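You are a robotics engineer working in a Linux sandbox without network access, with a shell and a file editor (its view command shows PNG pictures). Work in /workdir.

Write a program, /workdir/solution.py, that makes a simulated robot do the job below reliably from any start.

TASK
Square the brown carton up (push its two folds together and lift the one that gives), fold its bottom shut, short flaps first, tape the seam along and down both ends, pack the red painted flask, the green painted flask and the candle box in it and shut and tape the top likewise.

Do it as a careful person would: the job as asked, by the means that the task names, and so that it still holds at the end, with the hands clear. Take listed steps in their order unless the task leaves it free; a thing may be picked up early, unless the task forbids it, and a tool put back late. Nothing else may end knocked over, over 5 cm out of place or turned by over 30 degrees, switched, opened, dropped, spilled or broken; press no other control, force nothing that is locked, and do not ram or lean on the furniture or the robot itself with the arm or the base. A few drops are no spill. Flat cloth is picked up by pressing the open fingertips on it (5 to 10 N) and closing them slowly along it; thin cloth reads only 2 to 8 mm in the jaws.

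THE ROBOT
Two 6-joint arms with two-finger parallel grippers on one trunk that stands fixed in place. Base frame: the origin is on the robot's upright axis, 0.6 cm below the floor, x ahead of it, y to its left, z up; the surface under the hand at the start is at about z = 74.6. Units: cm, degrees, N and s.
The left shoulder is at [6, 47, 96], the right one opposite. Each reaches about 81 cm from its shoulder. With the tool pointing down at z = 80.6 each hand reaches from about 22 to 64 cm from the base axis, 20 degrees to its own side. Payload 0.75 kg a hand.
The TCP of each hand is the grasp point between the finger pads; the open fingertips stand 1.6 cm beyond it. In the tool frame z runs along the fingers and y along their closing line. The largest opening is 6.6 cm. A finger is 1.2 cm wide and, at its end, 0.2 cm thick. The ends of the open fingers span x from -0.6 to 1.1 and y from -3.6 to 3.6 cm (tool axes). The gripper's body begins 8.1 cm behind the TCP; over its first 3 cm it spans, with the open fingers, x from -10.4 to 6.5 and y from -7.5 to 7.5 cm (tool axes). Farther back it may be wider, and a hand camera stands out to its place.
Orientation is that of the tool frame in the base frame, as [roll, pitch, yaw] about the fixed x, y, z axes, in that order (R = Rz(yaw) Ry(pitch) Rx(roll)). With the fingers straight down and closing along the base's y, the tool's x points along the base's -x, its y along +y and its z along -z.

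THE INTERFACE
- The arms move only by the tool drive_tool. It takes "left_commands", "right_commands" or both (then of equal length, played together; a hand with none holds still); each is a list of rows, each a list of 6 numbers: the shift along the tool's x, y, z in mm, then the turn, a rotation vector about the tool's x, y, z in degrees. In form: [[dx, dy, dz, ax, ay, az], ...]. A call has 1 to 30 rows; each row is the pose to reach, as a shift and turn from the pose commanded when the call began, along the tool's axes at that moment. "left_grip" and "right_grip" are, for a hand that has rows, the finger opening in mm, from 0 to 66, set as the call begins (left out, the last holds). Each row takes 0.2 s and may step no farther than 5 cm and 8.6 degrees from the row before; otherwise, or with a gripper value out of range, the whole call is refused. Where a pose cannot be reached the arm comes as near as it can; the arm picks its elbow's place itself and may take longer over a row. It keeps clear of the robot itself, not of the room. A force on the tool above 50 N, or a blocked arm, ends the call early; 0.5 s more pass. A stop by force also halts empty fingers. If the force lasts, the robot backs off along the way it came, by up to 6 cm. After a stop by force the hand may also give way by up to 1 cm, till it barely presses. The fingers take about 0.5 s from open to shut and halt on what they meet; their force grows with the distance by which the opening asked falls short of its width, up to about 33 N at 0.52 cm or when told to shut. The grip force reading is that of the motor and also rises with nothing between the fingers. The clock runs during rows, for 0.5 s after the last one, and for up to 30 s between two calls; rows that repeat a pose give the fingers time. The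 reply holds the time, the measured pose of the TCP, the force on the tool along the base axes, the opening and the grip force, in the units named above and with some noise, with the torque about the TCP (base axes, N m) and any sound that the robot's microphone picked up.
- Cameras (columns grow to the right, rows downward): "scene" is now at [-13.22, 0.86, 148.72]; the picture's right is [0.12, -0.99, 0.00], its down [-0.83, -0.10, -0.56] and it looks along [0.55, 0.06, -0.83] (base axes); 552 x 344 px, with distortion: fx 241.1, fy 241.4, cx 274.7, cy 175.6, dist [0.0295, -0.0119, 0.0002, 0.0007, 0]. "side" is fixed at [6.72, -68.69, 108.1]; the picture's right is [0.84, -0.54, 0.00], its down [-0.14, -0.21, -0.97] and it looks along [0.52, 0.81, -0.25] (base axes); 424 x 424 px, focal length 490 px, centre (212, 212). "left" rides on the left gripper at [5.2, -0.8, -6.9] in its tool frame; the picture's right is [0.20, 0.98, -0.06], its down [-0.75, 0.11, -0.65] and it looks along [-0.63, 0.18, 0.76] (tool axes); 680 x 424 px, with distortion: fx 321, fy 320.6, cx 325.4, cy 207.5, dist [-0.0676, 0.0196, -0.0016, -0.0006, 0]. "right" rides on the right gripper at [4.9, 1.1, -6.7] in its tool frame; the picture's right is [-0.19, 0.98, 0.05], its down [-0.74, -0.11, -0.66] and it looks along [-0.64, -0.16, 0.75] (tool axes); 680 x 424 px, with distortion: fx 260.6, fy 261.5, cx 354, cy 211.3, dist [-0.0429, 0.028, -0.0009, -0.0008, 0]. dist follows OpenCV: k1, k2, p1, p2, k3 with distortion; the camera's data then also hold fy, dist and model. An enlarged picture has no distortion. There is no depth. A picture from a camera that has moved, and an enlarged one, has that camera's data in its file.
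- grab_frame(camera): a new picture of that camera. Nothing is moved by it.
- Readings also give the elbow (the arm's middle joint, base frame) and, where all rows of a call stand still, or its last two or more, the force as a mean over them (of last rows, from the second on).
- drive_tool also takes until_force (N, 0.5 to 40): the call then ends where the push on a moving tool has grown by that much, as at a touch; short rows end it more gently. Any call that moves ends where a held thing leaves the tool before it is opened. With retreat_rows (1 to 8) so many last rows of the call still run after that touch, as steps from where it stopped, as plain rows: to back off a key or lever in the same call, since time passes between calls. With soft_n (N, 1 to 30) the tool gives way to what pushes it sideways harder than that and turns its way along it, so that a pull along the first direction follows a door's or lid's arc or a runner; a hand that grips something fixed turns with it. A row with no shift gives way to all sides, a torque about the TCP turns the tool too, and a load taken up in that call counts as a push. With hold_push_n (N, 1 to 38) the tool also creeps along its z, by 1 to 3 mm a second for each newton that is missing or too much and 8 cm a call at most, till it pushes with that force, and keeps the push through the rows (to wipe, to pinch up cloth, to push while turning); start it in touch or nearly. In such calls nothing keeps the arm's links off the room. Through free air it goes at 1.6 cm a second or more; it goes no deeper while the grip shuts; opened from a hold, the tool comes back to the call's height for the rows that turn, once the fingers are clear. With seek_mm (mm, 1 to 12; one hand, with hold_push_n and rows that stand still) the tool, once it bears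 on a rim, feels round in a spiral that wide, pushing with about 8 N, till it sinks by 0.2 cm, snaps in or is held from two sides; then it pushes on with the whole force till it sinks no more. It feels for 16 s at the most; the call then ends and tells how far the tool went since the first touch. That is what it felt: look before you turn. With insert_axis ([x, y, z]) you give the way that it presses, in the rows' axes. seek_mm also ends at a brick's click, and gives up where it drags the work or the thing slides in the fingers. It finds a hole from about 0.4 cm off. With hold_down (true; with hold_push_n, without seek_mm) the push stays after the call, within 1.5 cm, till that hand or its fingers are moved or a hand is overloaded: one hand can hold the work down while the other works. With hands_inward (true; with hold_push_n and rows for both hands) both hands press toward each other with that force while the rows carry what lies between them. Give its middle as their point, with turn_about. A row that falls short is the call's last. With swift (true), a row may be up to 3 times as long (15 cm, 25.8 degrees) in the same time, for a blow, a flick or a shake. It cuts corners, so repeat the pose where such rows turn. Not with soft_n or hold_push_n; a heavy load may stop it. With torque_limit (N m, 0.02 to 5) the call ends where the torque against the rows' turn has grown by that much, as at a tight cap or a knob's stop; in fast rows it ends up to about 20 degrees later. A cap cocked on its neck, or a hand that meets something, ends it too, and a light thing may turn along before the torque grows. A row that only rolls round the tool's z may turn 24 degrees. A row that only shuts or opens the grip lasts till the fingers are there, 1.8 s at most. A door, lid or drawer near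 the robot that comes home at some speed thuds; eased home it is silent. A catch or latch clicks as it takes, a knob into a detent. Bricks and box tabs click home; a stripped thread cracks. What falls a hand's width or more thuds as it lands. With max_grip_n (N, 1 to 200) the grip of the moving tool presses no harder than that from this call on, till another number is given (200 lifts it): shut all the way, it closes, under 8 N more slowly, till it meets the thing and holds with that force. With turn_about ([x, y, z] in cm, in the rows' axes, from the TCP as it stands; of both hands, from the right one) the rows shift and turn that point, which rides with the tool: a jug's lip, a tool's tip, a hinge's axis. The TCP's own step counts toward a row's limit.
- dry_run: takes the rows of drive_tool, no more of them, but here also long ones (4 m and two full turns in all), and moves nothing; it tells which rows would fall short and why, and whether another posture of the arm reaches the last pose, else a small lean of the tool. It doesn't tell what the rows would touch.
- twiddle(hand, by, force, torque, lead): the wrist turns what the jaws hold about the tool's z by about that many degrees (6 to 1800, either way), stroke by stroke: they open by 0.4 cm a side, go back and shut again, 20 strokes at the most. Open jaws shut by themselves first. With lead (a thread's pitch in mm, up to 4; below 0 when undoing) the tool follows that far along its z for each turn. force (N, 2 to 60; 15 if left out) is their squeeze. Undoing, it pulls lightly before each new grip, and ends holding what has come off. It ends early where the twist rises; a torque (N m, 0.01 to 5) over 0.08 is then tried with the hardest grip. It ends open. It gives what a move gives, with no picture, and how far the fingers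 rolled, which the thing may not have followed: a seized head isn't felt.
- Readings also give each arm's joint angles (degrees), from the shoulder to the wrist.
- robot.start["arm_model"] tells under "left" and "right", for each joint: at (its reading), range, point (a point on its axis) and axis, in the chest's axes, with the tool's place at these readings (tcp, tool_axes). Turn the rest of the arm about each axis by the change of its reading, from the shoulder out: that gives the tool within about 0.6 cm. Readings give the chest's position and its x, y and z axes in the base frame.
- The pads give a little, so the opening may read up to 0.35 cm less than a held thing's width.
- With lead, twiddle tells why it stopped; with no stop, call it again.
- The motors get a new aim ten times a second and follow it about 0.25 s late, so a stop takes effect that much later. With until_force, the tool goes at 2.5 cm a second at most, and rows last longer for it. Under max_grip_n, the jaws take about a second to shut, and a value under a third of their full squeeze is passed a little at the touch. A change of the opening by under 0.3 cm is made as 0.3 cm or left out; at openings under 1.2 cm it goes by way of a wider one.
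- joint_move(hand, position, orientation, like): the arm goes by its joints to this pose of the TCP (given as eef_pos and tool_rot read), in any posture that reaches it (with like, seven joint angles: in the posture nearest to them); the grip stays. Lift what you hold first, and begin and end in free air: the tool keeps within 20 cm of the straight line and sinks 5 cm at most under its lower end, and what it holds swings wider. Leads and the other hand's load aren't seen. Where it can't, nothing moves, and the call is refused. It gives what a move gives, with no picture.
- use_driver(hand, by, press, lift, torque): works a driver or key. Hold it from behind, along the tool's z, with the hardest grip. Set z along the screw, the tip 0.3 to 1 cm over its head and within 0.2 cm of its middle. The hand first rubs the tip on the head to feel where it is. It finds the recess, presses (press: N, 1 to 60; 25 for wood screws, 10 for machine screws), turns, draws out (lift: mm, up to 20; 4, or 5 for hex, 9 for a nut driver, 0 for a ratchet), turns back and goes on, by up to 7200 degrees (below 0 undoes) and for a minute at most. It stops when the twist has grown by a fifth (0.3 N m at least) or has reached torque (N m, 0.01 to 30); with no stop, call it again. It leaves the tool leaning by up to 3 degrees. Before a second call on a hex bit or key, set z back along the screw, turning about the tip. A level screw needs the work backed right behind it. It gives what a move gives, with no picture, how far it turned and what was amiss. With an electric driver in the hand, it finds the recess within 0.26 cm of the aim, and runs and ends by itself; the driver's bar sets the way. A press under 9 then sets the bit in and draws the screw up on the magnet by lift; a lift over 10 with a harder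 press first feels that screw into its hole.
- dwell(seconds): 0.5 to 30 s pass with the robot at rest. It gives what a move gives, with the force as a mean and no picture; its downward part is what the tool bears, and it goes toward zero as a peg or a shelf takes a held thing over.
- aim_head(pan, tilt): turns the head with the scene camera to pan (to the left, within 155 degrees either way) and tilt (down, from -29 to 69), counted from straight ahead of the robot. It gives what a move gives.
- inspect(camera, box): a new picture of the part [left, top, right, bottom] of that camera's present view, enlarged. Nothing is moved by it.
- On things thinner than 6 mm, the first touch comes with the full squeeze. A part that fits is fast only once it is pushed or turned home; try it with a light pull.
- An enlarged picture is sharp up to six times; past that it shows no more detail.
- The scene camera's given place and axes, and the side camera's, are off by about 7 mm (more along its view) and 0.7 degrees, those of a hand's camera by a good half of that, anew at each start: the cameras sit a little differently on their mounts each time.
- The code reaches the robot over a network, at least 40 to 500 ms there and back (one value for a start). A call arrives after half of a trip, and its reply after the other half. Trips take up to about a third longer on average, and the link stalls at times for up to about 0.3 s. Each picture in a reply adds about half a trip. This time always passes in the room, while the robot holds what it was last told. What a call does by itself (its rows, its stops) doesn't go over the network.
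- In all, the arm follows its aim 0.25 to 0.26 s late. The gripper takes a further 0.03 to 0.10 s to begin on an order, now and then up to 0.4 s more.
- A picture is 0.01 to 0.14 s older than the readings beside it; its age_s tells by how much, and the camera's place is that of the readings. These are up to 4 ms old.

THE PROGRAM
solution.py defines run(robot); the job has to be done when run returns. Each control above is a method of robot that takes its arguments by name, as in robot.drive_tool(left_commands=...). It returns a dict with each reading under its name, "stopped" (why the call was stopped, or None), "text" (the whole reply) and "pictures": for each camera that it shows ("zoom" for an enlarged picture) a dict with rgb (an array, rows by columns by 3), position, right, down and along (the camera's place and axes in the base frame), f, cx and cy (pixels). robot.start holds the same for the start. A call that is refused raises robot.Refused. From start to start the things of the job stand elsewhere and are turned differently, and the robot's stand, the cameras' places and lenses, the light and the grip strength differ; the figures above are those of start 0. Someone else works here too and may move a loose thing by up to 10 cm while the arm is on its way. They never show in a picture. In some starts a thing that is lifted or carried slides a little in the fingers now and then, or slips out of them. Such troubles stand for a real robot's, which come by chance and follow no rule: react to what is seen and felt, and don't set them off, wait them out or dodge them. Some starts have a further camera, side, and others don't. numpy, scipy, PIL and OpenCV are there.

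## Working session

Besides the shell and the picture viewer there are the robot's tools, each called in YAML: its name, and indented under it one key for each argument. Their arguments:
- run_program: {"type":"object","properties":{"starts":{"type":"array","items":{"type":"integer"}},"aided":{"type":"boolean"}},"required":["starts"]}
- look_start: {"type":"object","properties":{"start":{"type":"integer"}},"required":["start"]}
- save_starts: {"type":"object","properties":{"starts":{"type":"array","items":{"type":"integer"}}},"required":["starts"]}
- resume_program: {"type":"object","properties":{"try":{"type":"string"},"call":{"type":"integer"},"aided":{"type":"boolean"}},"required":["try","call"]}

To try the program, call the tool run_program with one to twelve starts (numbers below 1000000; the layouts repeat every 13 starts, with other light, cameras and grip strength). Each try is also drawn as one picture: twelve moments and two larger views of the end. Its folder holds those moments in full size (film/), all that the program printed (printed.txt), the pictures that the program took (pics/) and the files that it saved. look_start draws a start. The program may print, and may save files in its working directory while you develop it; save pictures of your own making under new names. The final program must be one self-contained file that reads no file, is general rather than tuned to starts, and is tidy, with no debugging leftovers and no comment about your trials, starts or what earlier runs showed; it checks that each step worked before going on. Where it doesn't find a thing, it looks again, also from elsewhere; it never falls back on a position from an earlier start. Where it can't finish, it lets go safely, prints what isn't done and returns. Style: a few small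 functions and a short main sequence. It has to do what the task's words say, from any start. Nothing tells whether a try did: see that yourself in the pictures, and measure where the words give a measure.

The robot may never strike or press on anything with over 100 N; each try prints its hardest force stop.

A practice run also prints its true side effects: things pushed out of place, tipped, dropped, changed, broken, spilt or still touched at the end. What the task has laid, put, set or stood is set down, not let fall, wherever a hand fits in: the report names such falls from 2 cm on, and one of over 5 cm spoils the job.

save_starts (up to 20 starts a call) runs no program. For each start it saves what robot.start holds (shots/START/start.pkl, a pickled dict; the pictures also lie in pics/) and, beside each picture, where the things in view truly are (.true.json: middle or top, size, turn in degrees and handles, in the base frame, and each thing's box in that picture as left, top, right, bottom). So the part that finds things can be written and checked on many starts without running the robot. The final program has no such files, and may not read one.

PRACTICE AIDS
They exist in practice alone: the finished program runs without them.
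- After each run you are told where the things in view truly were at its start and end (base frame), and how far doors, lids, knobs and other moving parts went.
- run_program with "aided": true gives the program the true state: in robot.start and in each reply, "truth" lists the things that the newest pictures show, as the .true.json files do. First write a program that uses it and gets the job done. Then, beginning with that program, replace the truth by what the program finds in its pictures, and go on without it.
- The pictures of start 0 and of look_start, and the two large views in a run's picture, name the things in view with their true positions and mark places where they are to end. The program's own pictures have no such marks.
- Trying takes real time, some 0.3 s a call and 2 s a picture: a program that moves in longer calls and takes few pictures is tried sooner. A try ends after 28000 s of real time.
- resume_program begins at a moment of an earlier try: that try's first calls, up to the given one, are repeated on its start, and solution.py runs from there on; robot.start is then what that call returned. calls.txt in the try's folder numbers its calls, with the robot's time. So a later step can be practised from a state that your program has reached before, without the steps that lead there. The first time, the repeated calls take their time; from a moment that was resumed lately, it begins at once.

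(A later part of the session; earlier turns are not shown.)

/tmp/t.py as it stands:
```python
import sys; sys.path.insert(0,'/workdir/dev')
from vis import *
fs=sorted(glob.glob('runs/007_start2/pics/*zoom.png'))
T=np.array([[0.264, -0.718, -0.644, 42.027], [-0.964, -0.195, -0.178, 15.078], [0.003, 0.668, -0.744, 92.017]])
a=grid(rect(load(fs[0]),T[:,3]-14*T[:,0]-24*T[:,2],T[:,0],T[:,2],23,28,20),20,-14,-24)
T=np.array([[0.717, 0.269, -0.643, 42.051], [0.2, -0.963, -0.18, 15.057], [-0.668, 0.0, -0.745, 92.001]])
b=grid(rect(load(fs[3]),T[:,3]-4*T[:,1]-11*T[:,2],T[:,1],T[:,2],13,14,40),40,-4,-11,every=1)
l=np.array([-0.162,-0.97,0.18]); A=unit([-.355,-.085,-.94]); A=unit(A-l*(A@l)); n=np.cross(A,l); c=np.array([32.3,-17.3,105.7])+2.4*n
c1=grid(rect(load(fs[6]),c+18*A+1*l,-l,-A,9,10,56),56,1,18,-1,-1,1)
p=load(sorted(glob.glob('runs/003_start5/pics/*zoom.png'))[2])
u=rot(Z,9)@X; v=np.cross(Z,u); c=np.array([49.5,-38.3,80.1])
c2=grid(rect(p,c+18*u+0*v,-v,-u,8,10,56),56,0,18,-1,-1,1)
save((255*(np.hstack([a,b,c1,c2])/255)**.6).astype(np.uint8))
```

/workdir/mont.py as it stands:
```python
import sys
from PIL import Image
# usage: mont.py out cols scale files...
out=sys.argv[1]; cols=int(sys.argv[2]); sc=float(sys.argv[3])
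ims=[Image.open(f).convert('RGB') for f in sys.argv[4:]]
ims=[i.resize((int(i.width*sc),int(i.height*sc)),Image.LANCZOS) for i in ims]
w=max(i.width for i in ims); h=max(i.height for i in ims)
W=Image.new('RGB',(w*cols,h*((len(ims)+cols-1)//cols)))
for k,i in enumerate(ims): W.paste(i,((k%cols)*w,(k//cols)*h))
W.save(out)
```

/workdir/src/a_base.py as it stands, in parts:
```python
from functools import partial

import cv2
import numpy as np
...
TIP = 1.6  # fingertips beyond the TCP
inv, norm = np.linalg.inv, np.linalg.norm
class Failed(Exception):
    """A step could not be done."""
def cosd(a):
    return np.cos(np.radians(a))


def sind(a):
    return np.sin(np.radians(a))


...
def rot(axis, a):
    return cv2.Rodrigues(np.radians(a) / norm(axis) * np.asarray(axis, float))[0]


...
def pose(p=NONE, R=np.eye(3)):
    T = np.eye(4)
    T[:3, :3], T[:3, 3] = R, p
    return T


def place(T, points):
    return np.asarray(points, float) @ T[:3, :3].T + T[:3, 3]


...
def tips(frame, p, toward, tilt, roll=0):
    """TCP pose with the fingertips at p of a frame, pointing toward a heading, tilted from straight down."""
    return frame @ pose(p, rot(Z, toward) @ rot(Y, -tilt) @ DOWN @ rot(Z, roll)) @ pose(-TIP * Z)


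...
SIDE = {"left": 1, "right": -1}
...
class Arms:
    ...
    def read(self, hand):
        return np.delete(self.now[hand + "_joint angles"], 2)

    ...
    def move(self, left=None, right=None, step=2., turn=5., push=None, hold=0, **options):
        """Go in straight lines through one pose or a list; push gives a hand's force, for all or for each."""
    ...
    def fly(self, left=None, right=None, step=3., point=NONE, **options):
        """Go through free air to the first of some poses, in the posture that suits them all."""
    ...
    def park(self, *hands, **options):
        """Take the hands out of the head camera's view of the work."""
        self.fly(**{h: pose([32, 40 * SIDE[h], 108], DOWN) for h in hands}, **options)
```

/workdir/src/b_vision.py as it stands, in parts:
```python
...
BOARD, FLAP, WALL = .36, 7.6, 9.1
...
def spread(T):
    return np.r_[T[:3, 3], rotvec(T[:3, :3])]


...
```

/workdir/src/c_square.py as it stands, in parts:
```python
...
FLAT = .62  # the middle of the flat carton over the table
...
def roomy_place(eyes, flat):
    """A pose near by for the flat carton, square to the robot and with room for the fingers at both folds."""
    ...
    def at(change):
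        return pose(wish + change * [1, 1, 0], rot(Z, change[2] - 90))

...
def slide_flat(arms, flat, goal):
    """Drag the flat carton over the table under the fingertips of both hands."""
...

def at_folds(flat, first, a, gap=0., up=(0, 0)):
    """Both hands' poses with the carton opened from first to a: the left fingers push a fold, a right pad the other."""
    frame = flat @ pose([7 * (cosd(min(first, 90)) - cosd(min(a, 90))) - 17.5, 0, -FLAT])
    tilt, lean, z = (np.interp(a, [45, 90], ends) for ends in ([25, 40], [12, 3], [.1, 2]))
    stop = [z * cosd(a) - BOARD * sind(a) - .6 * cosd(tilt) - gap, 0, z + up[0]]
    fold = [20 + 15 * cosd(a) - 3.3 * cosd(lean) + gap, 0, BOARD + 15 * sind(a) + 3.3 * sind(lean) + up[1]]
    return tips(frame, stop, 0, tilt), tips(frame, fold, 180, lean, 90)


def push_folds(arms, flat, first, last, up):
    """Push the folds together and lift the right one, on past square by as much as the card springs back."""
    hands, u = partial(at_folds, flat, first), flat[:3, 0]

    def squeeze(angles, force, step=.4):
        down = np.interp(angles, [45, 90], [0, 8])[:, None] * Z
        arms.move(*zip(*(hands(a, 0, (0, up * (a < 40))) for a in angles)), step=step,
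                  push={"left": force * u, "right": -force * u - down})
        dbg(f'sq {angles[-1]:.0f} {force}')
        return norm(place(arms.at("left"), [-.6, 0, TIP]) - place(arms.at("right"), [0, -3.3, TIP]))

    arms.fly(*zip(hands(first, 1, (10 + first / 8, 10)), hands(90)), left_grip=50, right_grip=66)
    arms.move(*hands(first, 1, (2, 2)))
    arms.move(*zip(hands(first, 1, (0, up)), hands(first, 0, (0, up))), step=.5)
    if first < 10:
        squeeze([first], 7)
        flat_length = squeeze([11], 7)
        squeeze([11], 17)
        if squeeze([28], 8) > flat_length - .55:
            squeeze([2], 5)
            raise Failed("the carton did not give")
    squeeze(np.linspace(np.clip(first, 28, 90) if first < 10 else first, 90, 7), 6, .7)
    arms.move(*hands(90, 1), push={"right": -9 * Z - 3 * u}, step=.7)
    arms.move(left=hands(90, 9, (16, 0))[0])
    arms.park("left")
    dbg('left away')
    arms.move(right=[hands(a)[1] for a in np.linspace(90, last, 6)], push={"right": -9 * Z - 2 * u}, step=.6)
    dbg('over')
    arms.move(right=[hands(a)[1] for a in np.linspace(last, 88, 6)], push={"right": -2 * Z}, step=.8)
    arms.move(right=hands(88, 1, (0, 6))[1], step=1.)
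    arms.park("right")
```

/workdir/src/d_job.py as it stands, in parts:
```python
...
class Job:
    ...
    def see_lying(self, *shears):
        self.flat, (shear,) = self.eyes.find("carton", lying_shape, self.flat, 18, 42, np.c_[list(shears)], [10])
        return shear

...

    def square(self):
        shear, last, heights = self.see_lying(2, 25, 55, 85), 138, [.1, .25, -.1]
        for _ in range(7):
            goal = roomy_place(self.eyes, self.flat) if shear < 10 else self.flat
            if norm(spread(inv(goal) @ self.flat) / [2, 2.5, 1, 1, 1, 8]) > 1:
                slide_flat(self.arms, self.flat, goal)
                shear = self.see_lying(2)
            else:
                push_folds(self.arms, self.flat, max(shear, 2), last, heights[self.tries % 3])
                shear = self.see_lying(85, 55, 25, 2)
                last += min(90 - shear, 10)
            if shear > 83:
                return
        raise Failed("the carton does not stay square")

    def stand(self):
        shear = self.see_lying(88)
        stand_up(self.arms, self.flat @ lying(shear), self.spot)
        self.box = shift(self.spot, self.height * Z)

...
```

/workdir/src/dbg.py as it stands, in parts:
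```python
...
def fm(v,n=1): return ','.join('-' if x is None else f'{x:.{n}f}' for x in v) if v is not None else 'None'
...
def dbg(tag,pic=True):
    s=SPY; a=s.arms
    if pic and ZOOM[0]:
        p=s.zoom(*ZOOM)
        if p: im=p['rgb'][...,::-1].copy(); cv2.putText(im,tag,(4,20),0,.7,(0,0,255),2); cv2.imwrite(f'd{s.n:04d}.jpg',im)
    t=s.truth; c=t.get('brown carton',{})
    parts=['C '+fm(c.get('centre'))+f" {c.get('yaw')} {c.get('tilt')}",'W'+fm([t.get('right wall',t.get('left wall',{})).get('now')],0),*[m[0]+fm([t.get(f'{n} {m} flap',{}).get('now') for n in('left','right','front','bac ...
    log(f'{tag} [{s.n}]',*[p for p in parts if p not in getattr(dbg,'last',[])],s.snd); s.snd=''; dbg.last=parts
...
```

```bash
cd /workdir; cat src/dbg.py src/t.py mk.sh fake.py last.sh; ls runs/071_start8 | head -80
```

```text
# ---- debugging
import pickle,os,json
np.set_printoptions(precision=2,suppress=True,linewidth=200)
def fm(v,n=1): return ','.join('-' if x is None else f'{x:.{n}f}' for x in v) if v is not None else 'None'
def dproject(pic,P):
    P=np.atleast_2d(P)-pic['position']; z=P@pic['along']
    return np.c_[pic['cx']+pic['f']*(P@pic['right'])/z,pic['cy']+pic['f']*(P@pic['down'])/z]
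LIM=set(); MARGIN={}; BASE=0; STATE=None; STATES={}; KEEP={}
class Spy:
    def __init__(s,robot):
        s.snd=""; s.robot=robot; s.start=robot.start; s.Refused=robot.Refused; s.truth={}; s.pics={}; s.note(robot.start); s.arms=None; s.n=BASE; s.snd=''
    def note(s,r):
        for t in r.get('truth') or []: s.truth[t['name'].replace('brown carton ','')]=t
        s.pics.update(r.get('pictures',{}))
        if r.get('stopped'): print('  STOPPED',s.n,r['stopped'][:130])
        for l in r['text'].split('\n'):
            if l.startswith('heard'): s.snd=getattr(s,'snd','')+l[6:]
            elif not l.startswith(('time_s','left_','right_','chest','head pan','left joints','right joints')) and 'of its own' not in l and not l.startswith(('stopped in','stops so')) and l.strip() not in('','taken'): print('  TXT',s.n,l[:170])
        return r
    def __getattr__(s,n):
        def f(**k):
            s.n+=1
            if n=='joint_move' and s.arms: print('  jm',k['hand'],s.n,fm(s.arms.read(k['hand'])+s.arms.arm[k['hand']].zero-s.arms.arm[k['hand']].goal))
            r=s.note(getattr(s.robot,n)(**k))
            if s.arms:
                STATES[s.n]=pickle.dumps(({h:vars(a) for h,a in s.arms.arm.items()},keep()))
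                pickle.dump(STATES,open('states.pkl','wb'))
            return r
        return f
    def zoom(s,cam,P,rad):
        if cam not in s.pics or cam in SIDE:
            try: s.grab_frame(camera=cam)
            except s.Refused: return s.zoom('scene',P,rad)
        pic=s.pics[cam]; u,v=dproject(pic,np.array(P,float))[0]; H,W=pic['rgb'].shape[:2]
        r=rad*pic['f']/((np.array(P)-pic['position'])@pic['along'])
        try: return s.inspect(camera=cam,box=[max(0,int(u-r*W/H)),max(0,int(v-r)),min(W,int(u+r*W/H)),min(H,int(v+r))])['pictures']['zoom']
        except s.Refused: pass
_drive=Arms.drive
def drive(self,rows,**k):
    for h,w in rows.items():
        Q=np.array([self.arm[h].goal]+[q for q,f in w])-self.arm[h].zero
        m=np.minimum(Q-LOW,HIGH-Q); i=m.min(1).argmin()
        import traceback; st=[t for t in traceback.extract_stack() if t.filename.endswith('solution.py') or 'solution' in t.filename]
        if len(st)>1: key=(st[1].name,h); o=MARGIN.get(key,np.full(7,999.)); MARGIN[key]=np.minimum(o,np.r_[m.min(0),abs(Q[:,4]).min()])
        if m.min()<3 or abs(np.diff(Q,axis=0)).max()>25:
            if (st[1].name,h) not in LIM: LIM.add((st[1].name,h)); print('# LIMIT',h,fm(Q[i],0),'jump %.0f'%abs(np.diff(Q,axis=0)).max(),st[1].name,st[1].line[:60])
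    return _drive(self,rows,**k)
Arms.drive=drive
ZOOM=['side',np.array([41,-3,88.]),22]
def dbg(tag,pic=True):
    s=SPY; a=s.arms
    if pic and ZOOM[0]:
        p=s.zoom(*ZOOM)
        if p: im=p['rgb'][...,::-1].copy(); cv2.putText(im,tag,(4,20),0,.7,(0,0,255),2); cv2.imwrite(f'd{s.n:04d}.jpg',im)
    t=s.truth; c=t.get('brown carton',{})
    parts=['C '+fm(c.get('centre'))+f" {c.get('yaw')} {c.get('tilt')}",'W'+fm([t.get('right wall',t.get('left wall',{})).get('now')],0),*[m[0]+fm([t.get(f'{n} {m} flap',{}).get('now') for n in('left','right','front','back')],0).replace('-0','0') for m in('bottom','top')],*[h[0]+fm(a.miss(h)) for h in SIDE],slip()]
    log(f'{tag} [{s.n}]',*[p for p in parts if p not in getattr(dbg,'last',[])],s.snd); s.snd=''; dbg.last=parts
def real_force(h='right'):
    a=SPY.arms; arm=a.arm[h]; p=place(a.at(h),arm.point)-SHOULDER[h]
    return (inverse(h,arm.sent,arm.goal[4]<0)[0]-a.read(h)[0])*STIFF[0]/norm(p[:2])
def slip():
    a=SPY.arms; g=SPY.truth.get('red tape gun')
    if not(g and a.arm['right'].load>3): return ''
    M=inv(a.at('right')@inv(GUN_GRIP))
    return 'slip '+fm(place(M,g['centre']))+f" g{a.opening('right')}"
def true_carton():
    s=SPY; s.truth={k:v for k,v in s.truth.items() if 'wall' not in k and 'flap' not in k and k!='brown carton'}; s.grab_frame(camera='scene'); t=s.truth
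    for f in('first.pkl','last.pkl')[os.path.exists('first.pkl'):]: pickle.dump(dict(s.arms.now,truth=list(t.values()),pictures=s.pics),open(f,'wb'))
    th=[t[n]['now'] if n!='back wall' else 180-t[n]['now'] for n in('left wall','right wall','back wall') if n in t]; th=th[0] if th else 90
    e=np.array([cosd(th),0,sind(th)]); r=10*X+.18*np.array([sind(th),0,-cosd(th)])
    W={'front':-7.5*e-.18*Z,'back':7.5*e+.18*Z,'right':r,'left':-r}; A=[];B=[]
    if 'brown carton' in t: A.append(W['front']); B.append(t['brown carton']['centre'])
    for n,w in W.items():
        if n+' wall' in t: A.append(w); B.append(t[n+' wall']['centre'])
        for m,k in(('top',1),('bottom',-1)):
            if f'{n} {m} flap' in t: A.append(w+k*Y*(4.2 if n in('left','right') else 4.55)); B.append(t[f'{n} {m} flap']['pivot'])
    A=np.array(A); B=np.array(B); R=Rotation.align_vectors(B-B.mean(0),A-A.mean(0))[0].as_matrix()
    return pose(B.mean(0)-R@A.mean(0),R),th
def true_box():
    C,th=true_carton(); yaw=160+wrap(heading(C[:3,0])-160,180)
    return pose(C[:3,3]+4.55*Z,rot(Z,yaw))
def true_item(n):
    SPY.grab_frame(camera='scene'); t=[v for k,v in SPY.truth.items() if k.startswith(n)][0]
    return pose(t['centre'],rot(Z,t['yaw'])),t['size'][1]
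def items_in(box):
    SPY.grab_frame(camera='left')
    log('  items',*[f"{k[:3]} {fm(place(inv(box),v['centre']))} {wrap(v['yaw']-heading(box[:3,1]),180):.0f} {v['tilt']};" for k,v in SPY.truth.items() if 'flask' in k or 'candle' in k])
def begin(robot,zero=None):
    global SPY
    SPY=Spy(robot); arms=SPY.arms=Arms(SPY)
    if zero:
        for h in SIDE: arms.arm[h].zero=np.array(zero[h]); arms.restart(h)
    if STATE:
        a,k=pickle.loads(STATE); KEEP.update(k)
        for h in SIDE: vars(arms.arm[h]).update(a[h])
    else:
        for h in SIDE: arms.anchor(h)
    return arms
DQ2={'left':[-.2,.4,-.5,1.8,-.8,-5.2],'right':[.1,.4,-.5,-.6,.8,1.9]}
SKIP=0
def quiet():
    SPY.aim_head(pan=150,tilt=-20)
SEEN=[]
def seen(name,view,shape,T,found,share):
    im=None
    for c,parts in shape(*found):
        if im is None: im=np.uint8(np.clip(view.rgb[...,::-1]*190,0,255)).copy()
        parts=[place(T,p) for p in parts]; w,n=outline(view,parts,4)
        for p in view.project(w@np.vstack(parts)): cv2.circle(im,tuple(np.int32(16*p.clip(-999,9999))),10,(255,255,0),-1,cv2.LINE_AA,4)
    cv2.imwrite(f'd{SPY.n:04d}s.jpg',im); pickle.dump(dict(view=dict(vars(view),rgb=np.float16(view.rgb)),T=T,name=name,found=found,truth=SPY.truth),open(f'v{SPY.n:04d}.pkl','wb'))
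    log(f'# {name} [{SPY.n}] {fm(T[:3,3])} {heading(T[:3,0]):.0f} ({fm(found,0 if len(found)>1 else 2)}) s{share:.2f}')
def get_eyes(arms):
    eyes=Eyes(arms)
    if 'eyes' in KEEP: eyes.error=KEEP['eyes']
    KEEP['eyes']=eyes.error
    return eyes

JOB=None; _print=print
def log(*a):
    with open('log.txt','a') as f: _print(*a,file=f)
def print(*a):
    log(*a)
    if not str(a[0]).startswith('# cal'): _print(*a)
def keep():
    return dict({k:v for k,v in vars(JOB).items() if k not in('arms','eyes')},error=JOB.eyes.error) if JOB else {}
def make_job(robot):
    global SPY,JOB
    SPY=Spy(robot); an=Arms.anchor
    if STATE: Arms.anchor=lambda *a:0
    job=Job(SPY); Arms.anchor=an; job.at=0; job.tries=0
    if STATE:
        a,k=pickle.loads(STATE); job.eyes.error=k.pop('error'); vars(job).update(k)
        for h in SIDE: vars(job.arms.arm[h]).update(a[h])
    JOB=job; SPY.arms=job.arms
    return job
def run(robot):
    import traceback
    job=make_job(robot); steps=job.steps(); ZOOM[1:]=np.array([40,-6,86.]),22
    try:
        for job.at in range(job.at,LAST):
            log('==',steps[job.at][0],SPY.n+1); SPY.dwell(seconds=.5); steps[job.at][1]()
        print('all done')
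    except Exception as e:
        print('FAIL',SPY.n,[f'{t.name}:{t.line[:50]}' for t in traceback.extract_tb(e.__traceback__)[1:4]],repr(e)[:150])
    SPY.aim_head(pan=150,tilt=-20)
LAST=10
#!/bin/bash
# mk.sh [test.py] [RUN CALL] : dev build of solution.py = src/[a-f]_*.py + dbg + test (+ arm state of that moment)
cd /workdir; cat src/[a-f]_*.py src/dbg.py ${1:-src/t.py} > solution.py
if [ -n "$3" ]; then python3 - "$2" "$3" >> solution.py <<'PY'
import sys,glob,pickle
f=glob.glob(f'/workdir/runs/{sys.argv[1]}*/states.pkl'); S=pickle.load(open(f[0],'rb')) if f else {}
if S: off=len(open(f[0].replace('states.pkl','calls.txt')).readlines())-max(S); S={k+off:v for k,v in S.items()}
print(f'BASE={sys.argv[2]}; STATE={S.get(int(sys.argv[2]))!r}')
if int(sys.argv[2]) not in S: print('no state',file=sys.stderr)
PY
fi
python3 -m py_compile solution.py
import sys,pickle,runpy,os,glob,io,contextlib,numpy as np
G=runpy.run_path('/workdir/solution.py'); g=G['run'].__globals__
class Fake:
    fake=1
    class Refused(Exception): pass
    def __init__(s,f):
        s.r=pickle.load(open(f,'rb')); s.r['text']='heard: rip'; s.r['stopped']=None; s.start=s.r
        import json; d=json.load(open(glob.glob('/workdir/shots/2/pics/*scene*.true.json')[0])); d=d if isinstance(d,list) else [v for v in d.values() if isinstance(v,list)][0]; s.r['truth']=[t for t in d if 'carton' not in t['name']]
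        for k in('zoom','left','right','side'): s.r['pictures'].setdefault(k,s.r['pictures']['scene'])
    def out(s):
        r=dict(s.r); a=g['SPY'].arms if 'SPY' in g else None
        if a:
            for h,arm in a.arm.items(): r[h+'_joint angles']=np.insert(arm.goal-arm.zero,2,0)
        return r
    def drive_tool(s,**k):
        for h in('left','right'):
            if h+'_commands' in k:
                d=np.array([[0]*6]+k[h+'_commands']); R=[g['turned'](v) for v in d[:,3:]]
                a=max(np.linalg.norm(g['rotvec'](A.T@B)) for A,B in zip(R,R[1:])); l=np.linalg.norm(np.diff(d[:,:3],axis=0),axis=1).max()
                if a>8.5 or l>49: import traceback; print('# ROW',h,round(a,1),round(l),[t.line[:60] for t in traceback.extract_stack()[-7:-5]])
        return s.out()
    def __getattr__(s,n): return lambda **k:s.out()
os.chdir('/tmp'); o=io.StringIO()
try:
    with contextlib.redirect_stdout(o): G['run'](Fake('/workdir/shots/2/start.pkl'))
except Exception as e:
    import traceback; print([t.line[:110] for t in traceback.extract_tb(e.__traceback__)[1:]],repr(e))
print('\n'.join(l for l in o.getvalue().split('\n') if l.startswith('#') and not(len(sys.argv)>1 and l.startswith(('# LIMIT','# ROW')))))
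#!/bin/bash
# last.sh cols scale [glob] [run]: montage of a run's debug pictures into /tmp/a.png
d=$(ls -d /workdir/runs/${4}* | sort -V | tail -1)
python3 /workdir/mont.py /tmp/a.png $1 $2 $(eval ls $d/${3:-d*.jpg} | sort -V)
calls.txt
d0009s.jpg
d0058s.jpg
d0061s.jpg
d0067.jpg
d0072s.jpg
d0078.jpg
d0080.jpg
d0082.jpg
d0084.jpg
d0086.jpg
d0090.jpg
d0092.jpg
d0097s.jpg
d0102.jpg
d0106.jpg
d0109.jpg
d0114s.jpg
d0119.jpg
d0123.jpg
d0126.jpg
d0131s.jpg
d0136.jpg
d0140.jpg
film
film.png
log.txt
pics
printed.txt
solution.py
states.pkl
v0009.pkl
v0058.pkl
v0061.pkl
v0072.pkl
v0097.pkl
v0114.pkl
v0131.pkl
```

```bash
cd /workdir; python3 mont.py /tmp/a.png 4 0.8 runs/071_start8/d00{84,86,90,92}.jpg runs/071_start8/d0097s.jpg runs/071_start8/d01{02,06,09}.jpg; cat runs/071_start8/printed.txt | cut -c1-200 | tail -12
```

```text
# LIMIT right 54,71,14,0,91,53 jump 5 square push_folds(self.arms, self.flat, max(shear, 2), last, height
  STOPPED 142 stopped in row 3 (right hand): the force on the tool passed its limit at 56 N (the readings are from after the stop); the commande
FAIL 142 ['square:push_folds(self.arms, self.flat, max(shear, 2), la', 'push_folds:arms.move(right=[hands(a)[1] for a in np.linspace(', 'move:self.drive({h: way + way[-1:] * hold for h, way in'] Faile
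```

View /tmp/a.png

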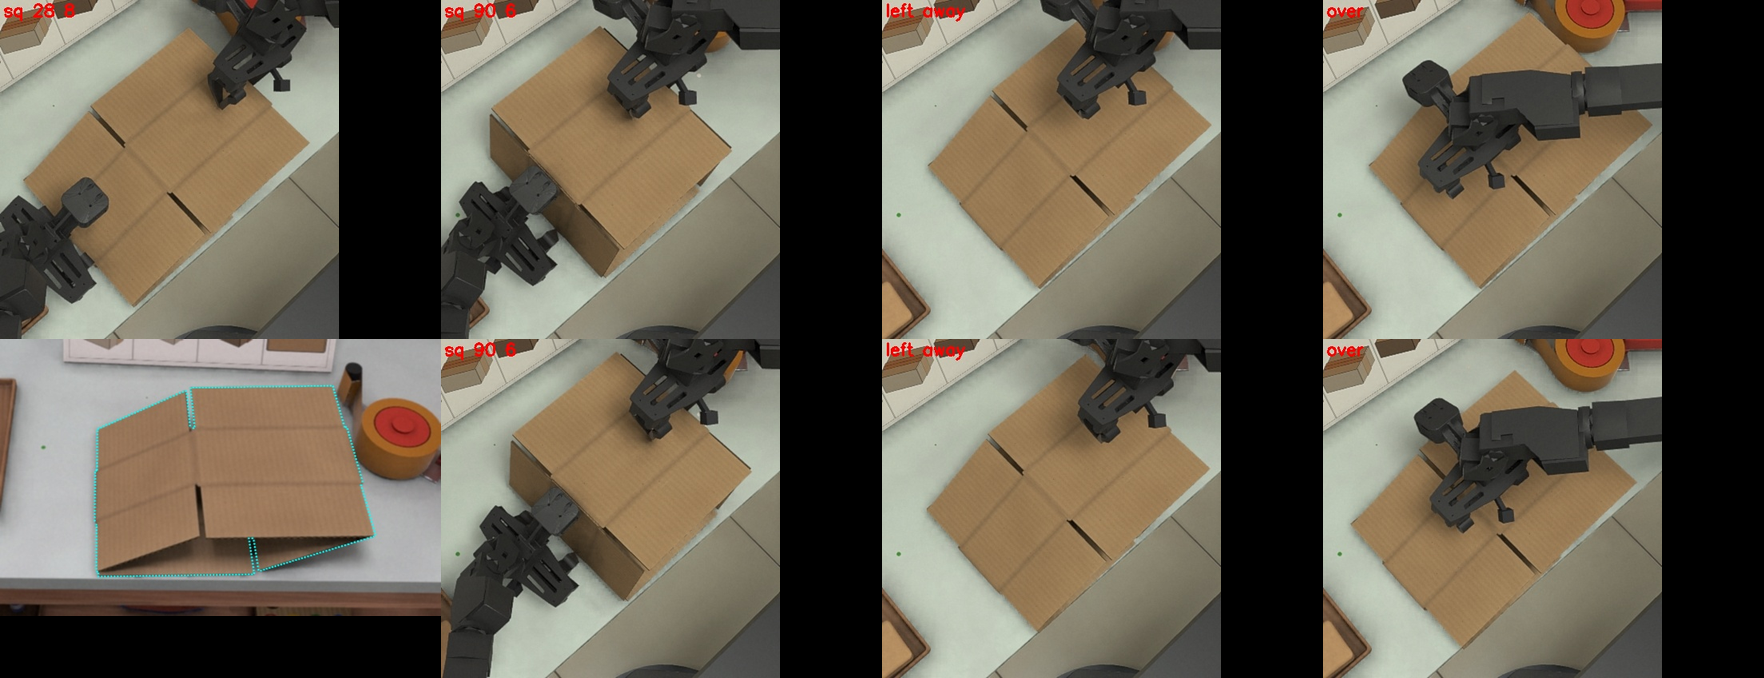

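```bash
cd /workdir; python3 - <<'E'
import re
s=open('src/c_square.py').read()
a=s.index('def at_folds'); 
s=s[:a]+'''def at_folds(flat, first, a, gap=0., up=(0, 0)):
    """Both hands' poses with the carton opened from first to a: the left fingers push a fold, a right pad the other."""
    advance = (flat[1, 3] + 18) * (1 - max(cosd(a), 0) / cosd(first))
    frame = flat @ pose([advance - 17.5, 0, -FLAT])
    tilt, lean, z, hook = (np.interp(a, [40, 90], ends) for ends in ([25, 45], [12, 18], [.1, 2], [0, 1.7]))
    stop = [z * cosd(a) - BOARD * sind(a) - .6 * cosd(tilt) - gap, 0, z + up[0]]
    fold = np.array([20 + 15 * cosd(a) + gap, 0, BOARD + 15 * sind(a) + up[1]])
    fold -= [hook * min(cosd(a) / sind(a) - .2, .25), 0, hook] + 3.3 * rot(Y, lean)[:, 0]
    return tips(frame, stop, 0, tilt), tips(frame, fold, 180, lean, 90)


def push_folds(arms, flat, first, last, up):
    """Push the folds together and lift the right one, on past square by as much as the card springs back."""
    hands, u = partial(at_folds, flat, first), flat[:3, 0]

    def down(angles):
        return np.interp(angles, [45, 90, 105, 135], [0, -14, -14, -8])[..., None] * Z

    def squeeze(angles, force, step=.4):
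        arms.move(*zip(*(hands(a, 0, (0, up * (a < 40))) for a in angles)), step=step,
                  push={"left": force * u, "right": down(angles) - force * u})
        dbg(f'sq {angles[-1]:.0f} {force}')
        return norm(place(arms.at("left"), [-.6, 0, TIP]) - place(arms.at("right"), [0, -3.3, TIP]))

    arms.fly(*zip(hands(first, 1, (10 + first / 8, 10)), hands(90)), left_grip=50, right_grip=66)
    arms.move(*hands(first, 1, (2, 3)))
    arms.move(*zip(hands(first, 1, (0, up)), hands(first, 0, (0, up))), step=.5)
    if first < 10:
        squeeze([first], 7)
        flat_length = squeeze([11], 7)
        squeeze([11], 17)
        if squeeze([28], 8) > flat_length - .55:
            squeeze([2], 5)
            raise Failed("the carton did not give")
    squeeze(np.linspace(28 if first < 10 else first, 95, 8), 6, .7)
    arms.move(hands(95, 1)[0], hands(95)[1], push={"right": down(95) - 3 * u}, step=.7)
    arms.move(left=hands(95, 9, (16, 0))[0])
    arms.park("left")
    dbg('left away')
    A = np.linspace(95, last, 6)
    arms.move(right=[hands(a)[1] for a in A], push={"right": down(A) - 2 * u}, step=.6)
    dbg('over')
    arms.move(right=[hands(a)[1] for a in np.linspace(last, 88, 6)], push={"right": -2 * Z}, step=.8)
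    arms.move(right=[hands(88, 1, (0, z))[1] for z in (1, 6)], step=1.)
    arms.park("right")
'''
open('src/c_square.py','w').write(s)
s=open('src/dbg.py').read()
s=s.replace("""'W'+fm([t.get('right wall',t.get('left wall',{})).get('now')],0)""","""'W'+fm([t.get(n+' wall',{}).get('now') for n in('right','left','back')],0)""")
open('src/dbg.py','w').write(s)
E
sed -n '56,62p' runs/071_start8/calls.txt | cut -c1-100; ./mk.sh src/t.py 071 59
```

```text
56 126.5 s drive_tool
57 137.5 s inspect
58 138.1 s inspect
59 139.3 s dwell
60 139.5 s inspect
61 140.9 s inspect
62 141.2 s inspect
```

resume_program:
  try: "071_start8"
  call: 59
  aided: true

```text
start 8: the program ran to its end; ended at 226 s after 49 calls; force stops 0; side effects: carton right bottom is still touched; carton hangs over the edge; picture: runs/072_start8/film.png
truly, at the start (base frame, cm): brown carton middle [47.0, -7.4, 74.0], turned -95.0 degrees; red painted flask middle [42.3, 24.7, 76.0], turned 86.0 degrees; brown carton inside top [43.0, -7.0, 81.7], turned -95.0 degrees; green painted flask middle [50.5, 26.2, 76.0], turned -99.0 degrees; candle box middle [59.6, 25.7, 75.9], turned 111.0 degrees; brown carton left bottom flap middle [39.2, -4.2, 74.7], turned to 0.0 degrees (shut 90.0, open 0.0); brown carton front bottom flap middle [38.6, -6.7, 74.0], turned to 0.0 degrees (shut 90.0, open 0.0); brown carton back bottom flap middle [37.4, -21.6, 74.9], turned to 0.0 degrees (shut 90.0, open 0.0); brown carton left wall middle [47.2, -4.9, 74.7], turned to 2.0 degrees (shut 90.0, open 0.0); order tray middle [51.3, 25.8, 74.7], turned -90.0 degrees; brown carton back wall middle [45.7, -22.3, 74.9], turned to 178.0 degrees (shut 90.0, open 0.0); brown carton left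 top flap middle [55.2, -5.6, 74.7], turned to 0.0 degrees (shut 90.0, open 0.0); brown carton front top flap middle [55.3, -8.1, 74.0], turned to 0.0 degrees (shut 90.0, open 0.0); brown carton back top flap middle [54.1, -23.0, 74.9], turned to 0.0 degrees (shut 90.0, open 0.0); red tape gun middle [49.1, -42.2, 76.8], turned 50.0 degrees
truly, at the end (base frame, cm): brown carton middle [30.0, -47.2, 74.1], turned -90.0 degrees; red painted flask middle [42.3, 24.7, 76.0], turned 86.0 degrees; green painted flask middle [50.5, 26.2, 76.0], turned -99.0 degrees; candle box middle [59.6, 25.7, 75.9], turned 111.0 degrees; brown carton back top flap middle [37.1, -49.1, 89.9], turned to 0.2 degrees (shut 90.0, open 0.0); brown carton back wall middle [28.7, -49.1, 89.3], turned to 97.5 degrees (shut 90.0, open 0.0); brown carton back bottom flap middle [20.4, -49.1, 88.5], turned to 0.5 degrees (shut 90.0, open 0.0); brown carton left top flap middle [37.3, -38.1, 82.3], turned to 0.8 degrees (shut 90.0, open 0.0); brown carton left wall middle [29.3, -38.0, 81.7], turned to 82.5 degrees (shut 90.0, open 0.0); brown carton left bottom flap middle [21.4, -38.0, 81.0], turned to 0.3 degrees (shut 90.0, open 0.0); brown carton right top flap middle [37.3, -58.4, 82.3], turned to 0.0 degrees (shut 90.0, open 0.0); brown carton right bottom flap middle [21.4, -58.4, 81.0], turned to 0.1 degrees (shut 90.0, open 0.0); brown carton front top flap middle [38.3, -47.2, 74.7], turned to -0.6 degrees (shut 90.0, open 0.0); brown carton front bottom flap middle [21.6, -47.2, 73.4], turned to -0.0 degrees (shut 90.0, open 0.0); red tape gun middle [54.5, -37.8, 76.8], turned 64.0 degrees; order tray middle [51.3, 25.8, 74.7], turned -90.0 degrees
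truly, parts that move: brown carton left bottom flap turns from 90 (shut) to 0 (open) degrees: 0 at the start, 0 to 0.4 on the way, 0.3 at the end; brown carton front bottom flap turns from 90 (shut) to 0 (open) degrees: 0 at the start, 0 to 0.1 on the way, -0 at the end; brown carton back bottom flap turns from 90 (shut) to 0 (open) degrees: 0 at the start, 0 to 0.5 on the way, 0.5 at the end; brown carton left wall turns from 90 (shut) to 0 (open) degrees: 2 at the start, 2 to 135 on the way, 82.5 at the end; brown carton back wall turns from 90 (shut) to 0 (open) degrees: 178 at the start, 45 to 178 on the way, 97.5 at the end; brown carton left top flap turns from 90 (shut) to 0 (open) degrees: 0 at the start, 0 to 4.2 on the way, 0.8 at the end; brown carton front top flap turns from 90 (shut) to 0 (open) degrees: 0 at the start, -0.9 to 1.4 on the way, -0.6 at the end; brown carton back top flap turns from 90 (shut) to 0 (open) degrees: 0 at the start, 0 to 0.2 on the way, 0.2 at the end
FAIL 107 ['square:shear = self.see_lying(85, 55, 25, 2)', 'see_lying:self.flat, (shear,) = self.eyes.find("carton", lyi', 'find:raise Failed(f"the {name} is not to be seen")'] Failed('the carton is not to be seen')
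```

```bash
cd /workdir; cut -c1-200 runs/072_start8/log.txt; ./last.sh 4 .7 'd00{8[4-9],9}*.jpg'
```

```text
== square it up 63
# carton [65] 46.0,-14.7,74.7 -95 (1.21) s1.00
slid [72] C 43.9,-2.6,74.2 -89.0 1 W-,2,178 b0,0,0,0 t0,-,0,0 l0.2,-0.1,0.3 r0.6,-0.1,0.2  
# carton [77] 43.7,-9.8,74.7 -90 (1.16) s1.00
sq 2 7 [83] C 43.8,-2.3,74.1 -89.0 0 l0.0,-0.3,0.1 r0.0,0.3,-0.1 
sq 11 7 [85] C 43.8,-2.3,74.8 -89.0 4 l-0.0,-0.2,0.0 r0.0,0.2,0.0 
sq 11 17 [87] C 43.9,-2.4,74.1 -89.0 0 W-,12,168 l0.1,-0.3,0.1 r0.2,0.5,0.2 
sq 28 8 [89] C 43.9,-3.1,74.1 -89.0 0 W-,30,150 l0.1,-0.2,0.1 r-0.0,0.7,0.3 
sq 95 6 [91] C 44.3,-9.3,75.0 -88.0 6 W-,97,83 t0,0,0,0 l0.5,0.5,-0.2 r0.3,0.9,1.8 
left away [95] C 44.2,-9.3,74.0 -88.0 0 W-,92,88 l0.1,0.1,0.3 r0.3,1.1,1.8 
over [97] C 45.0,-12.2,74.0 -90.0 0 W135,135,45 l0.1,0.2,0.3 r0.8,0.3,2.4 
# carton [102] 54.1,-19.1,74.7 -88 (53.03) s0.08
# carton [104] 53.9,-19.3,74.7 -88 (54.40) s0.09
# carton [107] 57.6,-16.0,74.7 -64 (54.94) s0.14
FAIL 107 ['square:shear = self.see_lying(85, 55, 25, 2)', 'see_lying:self.flat, (shear,) = self.eyes.find("carton", lyi', 'find:raise Failed(f"the {name} is not to be seen")'] Failed('the carton is no
```

View /tmp/a.png

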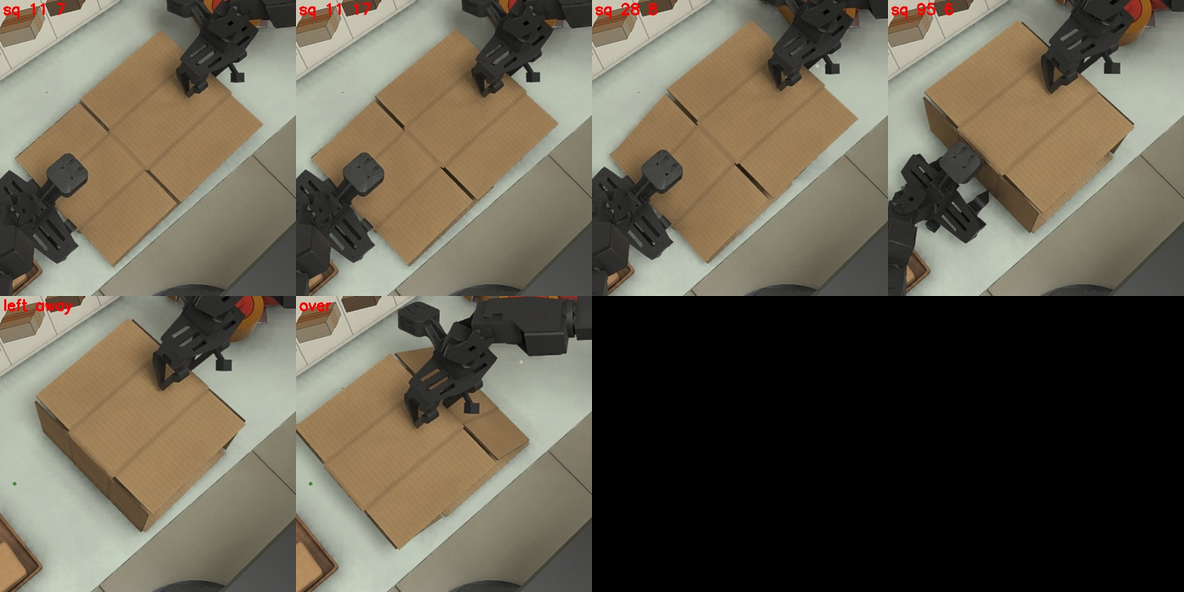

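```bash
cd /workdir; ls runs/072_start8/film; sed -n '88,108p' runs/072_start8/calls.txt | tr '\n' ';'; python3 mont.py /tmp/a.png 3 0.8 $(ls runs/072_start8/film/* | sort -V | sed -n '8,12p') runs/072_start8/d0102s.jpg
```

```text
00_0s.png
01_16s.png
02_37s.png
03_51s.png
04_74s.png
05_85s.png
06_117s.png
07_138s.png
08_159s.png
09_179s.png
10_214s.png
11_226s.png
88 183.4 s drive_tool;89 183.6 s inspect;90 189.3 s drive_tool;91 189.5 s inspect;92 191.0 s drive_tool;93 193.4 s drive_tool;94 198.3 s drive_tool;95 198.5 s inspect;96 203.4 s drive_tool;97 203.6 s inspect;98 207.7 s drive_tool;99 209.7 s drive_tool;100 212.2 s drive_tool;101 212.4 s inspect;102 213.7 s inspect;103 214.1 s inspect;104 215.4 s inspect;105 218.7 s drive_tool;106 218.8 s grab_frame;107 223.4 s drive_tool;108 226.3 s aim_head;
```

View /tmp/a.png

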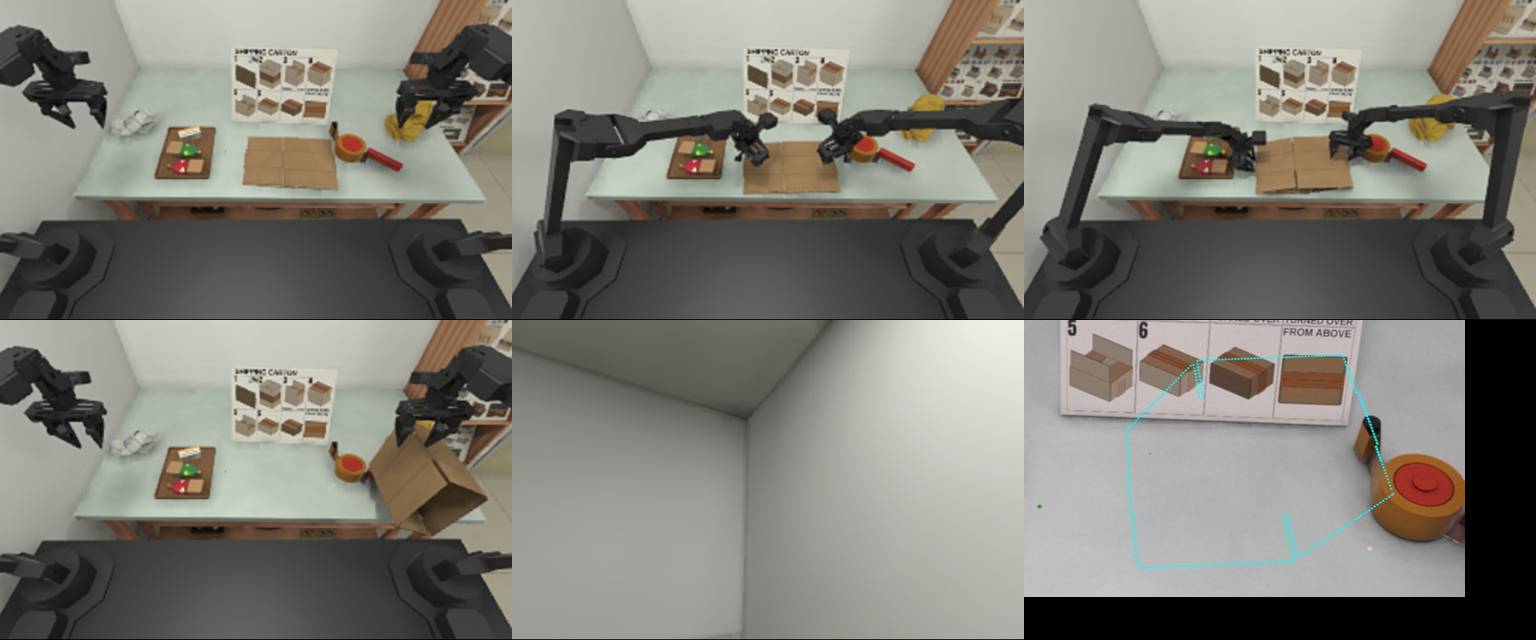

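```bash
cd /workdir; python3 - <<'E'
import re
s=open('src/c_square.py').read()
a=s.index('def at_folds'); 
s=s[:a]+'''def at_folds(flat, first, hook, a, gap=0., up=(0, 0)):
    """Both hands' poses with the carton opened from first to a; a right fingertip reaches by hook below its fold."""
    advance = (flat[1, 3] + 18) * (1 - max(cosd(a), 0) / cosd(first))
    frame = flat @ pose([advance - 17.5, 0, -FLAT])
    tilt, z, lean = np.interp(a, [45, 90], [25, 45]), np.interp(a, [55, 90], [.1, 2]), 12 + 3.5 * hook
    stop = [z * cosd(a) - BOARD * sind(a) - .6 * cosd(tilt) - gap, 0, z + up[0]]
    fold = np.array([20 + 15 * cosd(a) + gap, 0, BOARD + 15 * sind(a) + up[1]])
    fold -= [hook * min(cosd(a) / sind(a) - .2, .25), 0, hook] + 3.3 * rot(Y, lean)[:, 0]
    return tips(frame, stop, 0, tilt), tips(frame, fold, 180, lean, 90)


def squeeze(arms, hands, angles, force, down=0., step=.4):
    """Push the folds together through some angles; gives how far apart they then are."""
    u = np.cross(hands(0)[0][:3, 1], Z)
    arms.move(*zip(*map(hands, angles)), push={"left": force * u, "right": -force * u - np.outer(down, Z)}, step=step)
    dbg(f'sq {angles[-1]:.0f} {force}')
    return norm(place(arms.at("left"), [-.6, 0, TIP]) - place(arms.at("right"), [0, -3.3, TIP]))


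def reach_folds(arms, hands, a):
    arms.fly(*zip(hands(a, 1, (10 + a / 8, 10)), hands(90)), left_grip=50, right_grip=66)
    arms.move(*hands(a, 1, (2, 3)))
    arms.move(*zip(hands(a, 1), hands(a)), step=.5)


def crack_open(arms, flat, hook):
    """Push the folds of the flat carton together and lift the right one until the creases have given."""
    hands = partial(at_folds, flat, 2, hook)
    reach_folds(arms, hands, 2)
    squeeze(arms, hands, [2], 7)
    flat_length = squeeze(arms, hands, [11], 7)
    squeeze(arms, hands, [11], 17)
    if squeeze(arms, hands, [28], 8) < flat_length - .55:
        squeeze(arms, hands, [40, 55, 70], 6, step=.7)
        squeeze(arms, hands, [55, 40, 28], 1, step=.8)
    squeeze(arms, hands, [12], 0)
    arms.move(*zip(hands(12, 1), hands(12, 1, (12, 12))), step=1.)
    arms.park(*SIDE)


def push_square(arms, flat, shear):
    """Push the opened carton on past square, by as much as the card springs back."""
    hands = partial(at_folds, flat, shear, 1.7)

    def right(angles, down, step):
        arms.move(right=[hands(a)[1] for a in angles], push={"right": -np.outer(down, Z + flat[:3, 0] / 5)}, step=step)

    reach_folds(arms, hands, shear)
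    squeeze(arms, hands, np.linspace(shear, 95, 8), 6, [0, 0, 0, 0, 1, 3, 6, 12], .7)
    arms.move(left=hands(95, 1)[0], step=.7)
    arms.move(left=hands(95, 9, (16, 0))[0])
    arms.park("left")
    dbg('left away')
    right([105, 115, 125, 135], [12, 11, 9, 8], .6)
    dbg('over')
    right([125, 115, 105, 95, 90], [2, 1, 0, 0, 0], .7)
    dbg('back')
    arms.move(right=[hands(90, 1, (0, z))[1] for z in (1, 6)], step=1.)
    arms.park("right")
'''
open('src/c_square.py','w').write(s)
s=open('src/d_job.py').read()
a=s.index('    def square'); b=s.index('    def stand')
s=s[:a]+'''    def square(self):
        hooks = cycle([-.1, -.25, .1])
        for _ in range(10):
            shear = self.see_lying(2, 25, 55, 88)
            if shear > 80:
                return
            goal = roomy_place(self.eyes, self.flat) if shear < 10 else self.flat
            if norm(spread(inv(goal) @ self.flat) / [2, 2.5, 1, 1, 1, 8]) > 1:
                slide_flat(self.arms, self.flat, goal)
            elif shear < 10:
                crack_open(self.arms, self.flat, next(hooks))
            else:
                push_square(self.arms, self.flat, shear)
        raise Failed("the carton does not stay square")

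'''+s[b:]
open('src/d_job.py','w').write(s)
s=open('src/a_base.py').read()
s=s.replace("from functools import partial\n","from functools import partial\nfrom itertools import cycle\n")
open('src/a_base.py','w').write(s)
E
./mk.sh src/t.py 071 59
```

```text
(no output)
```

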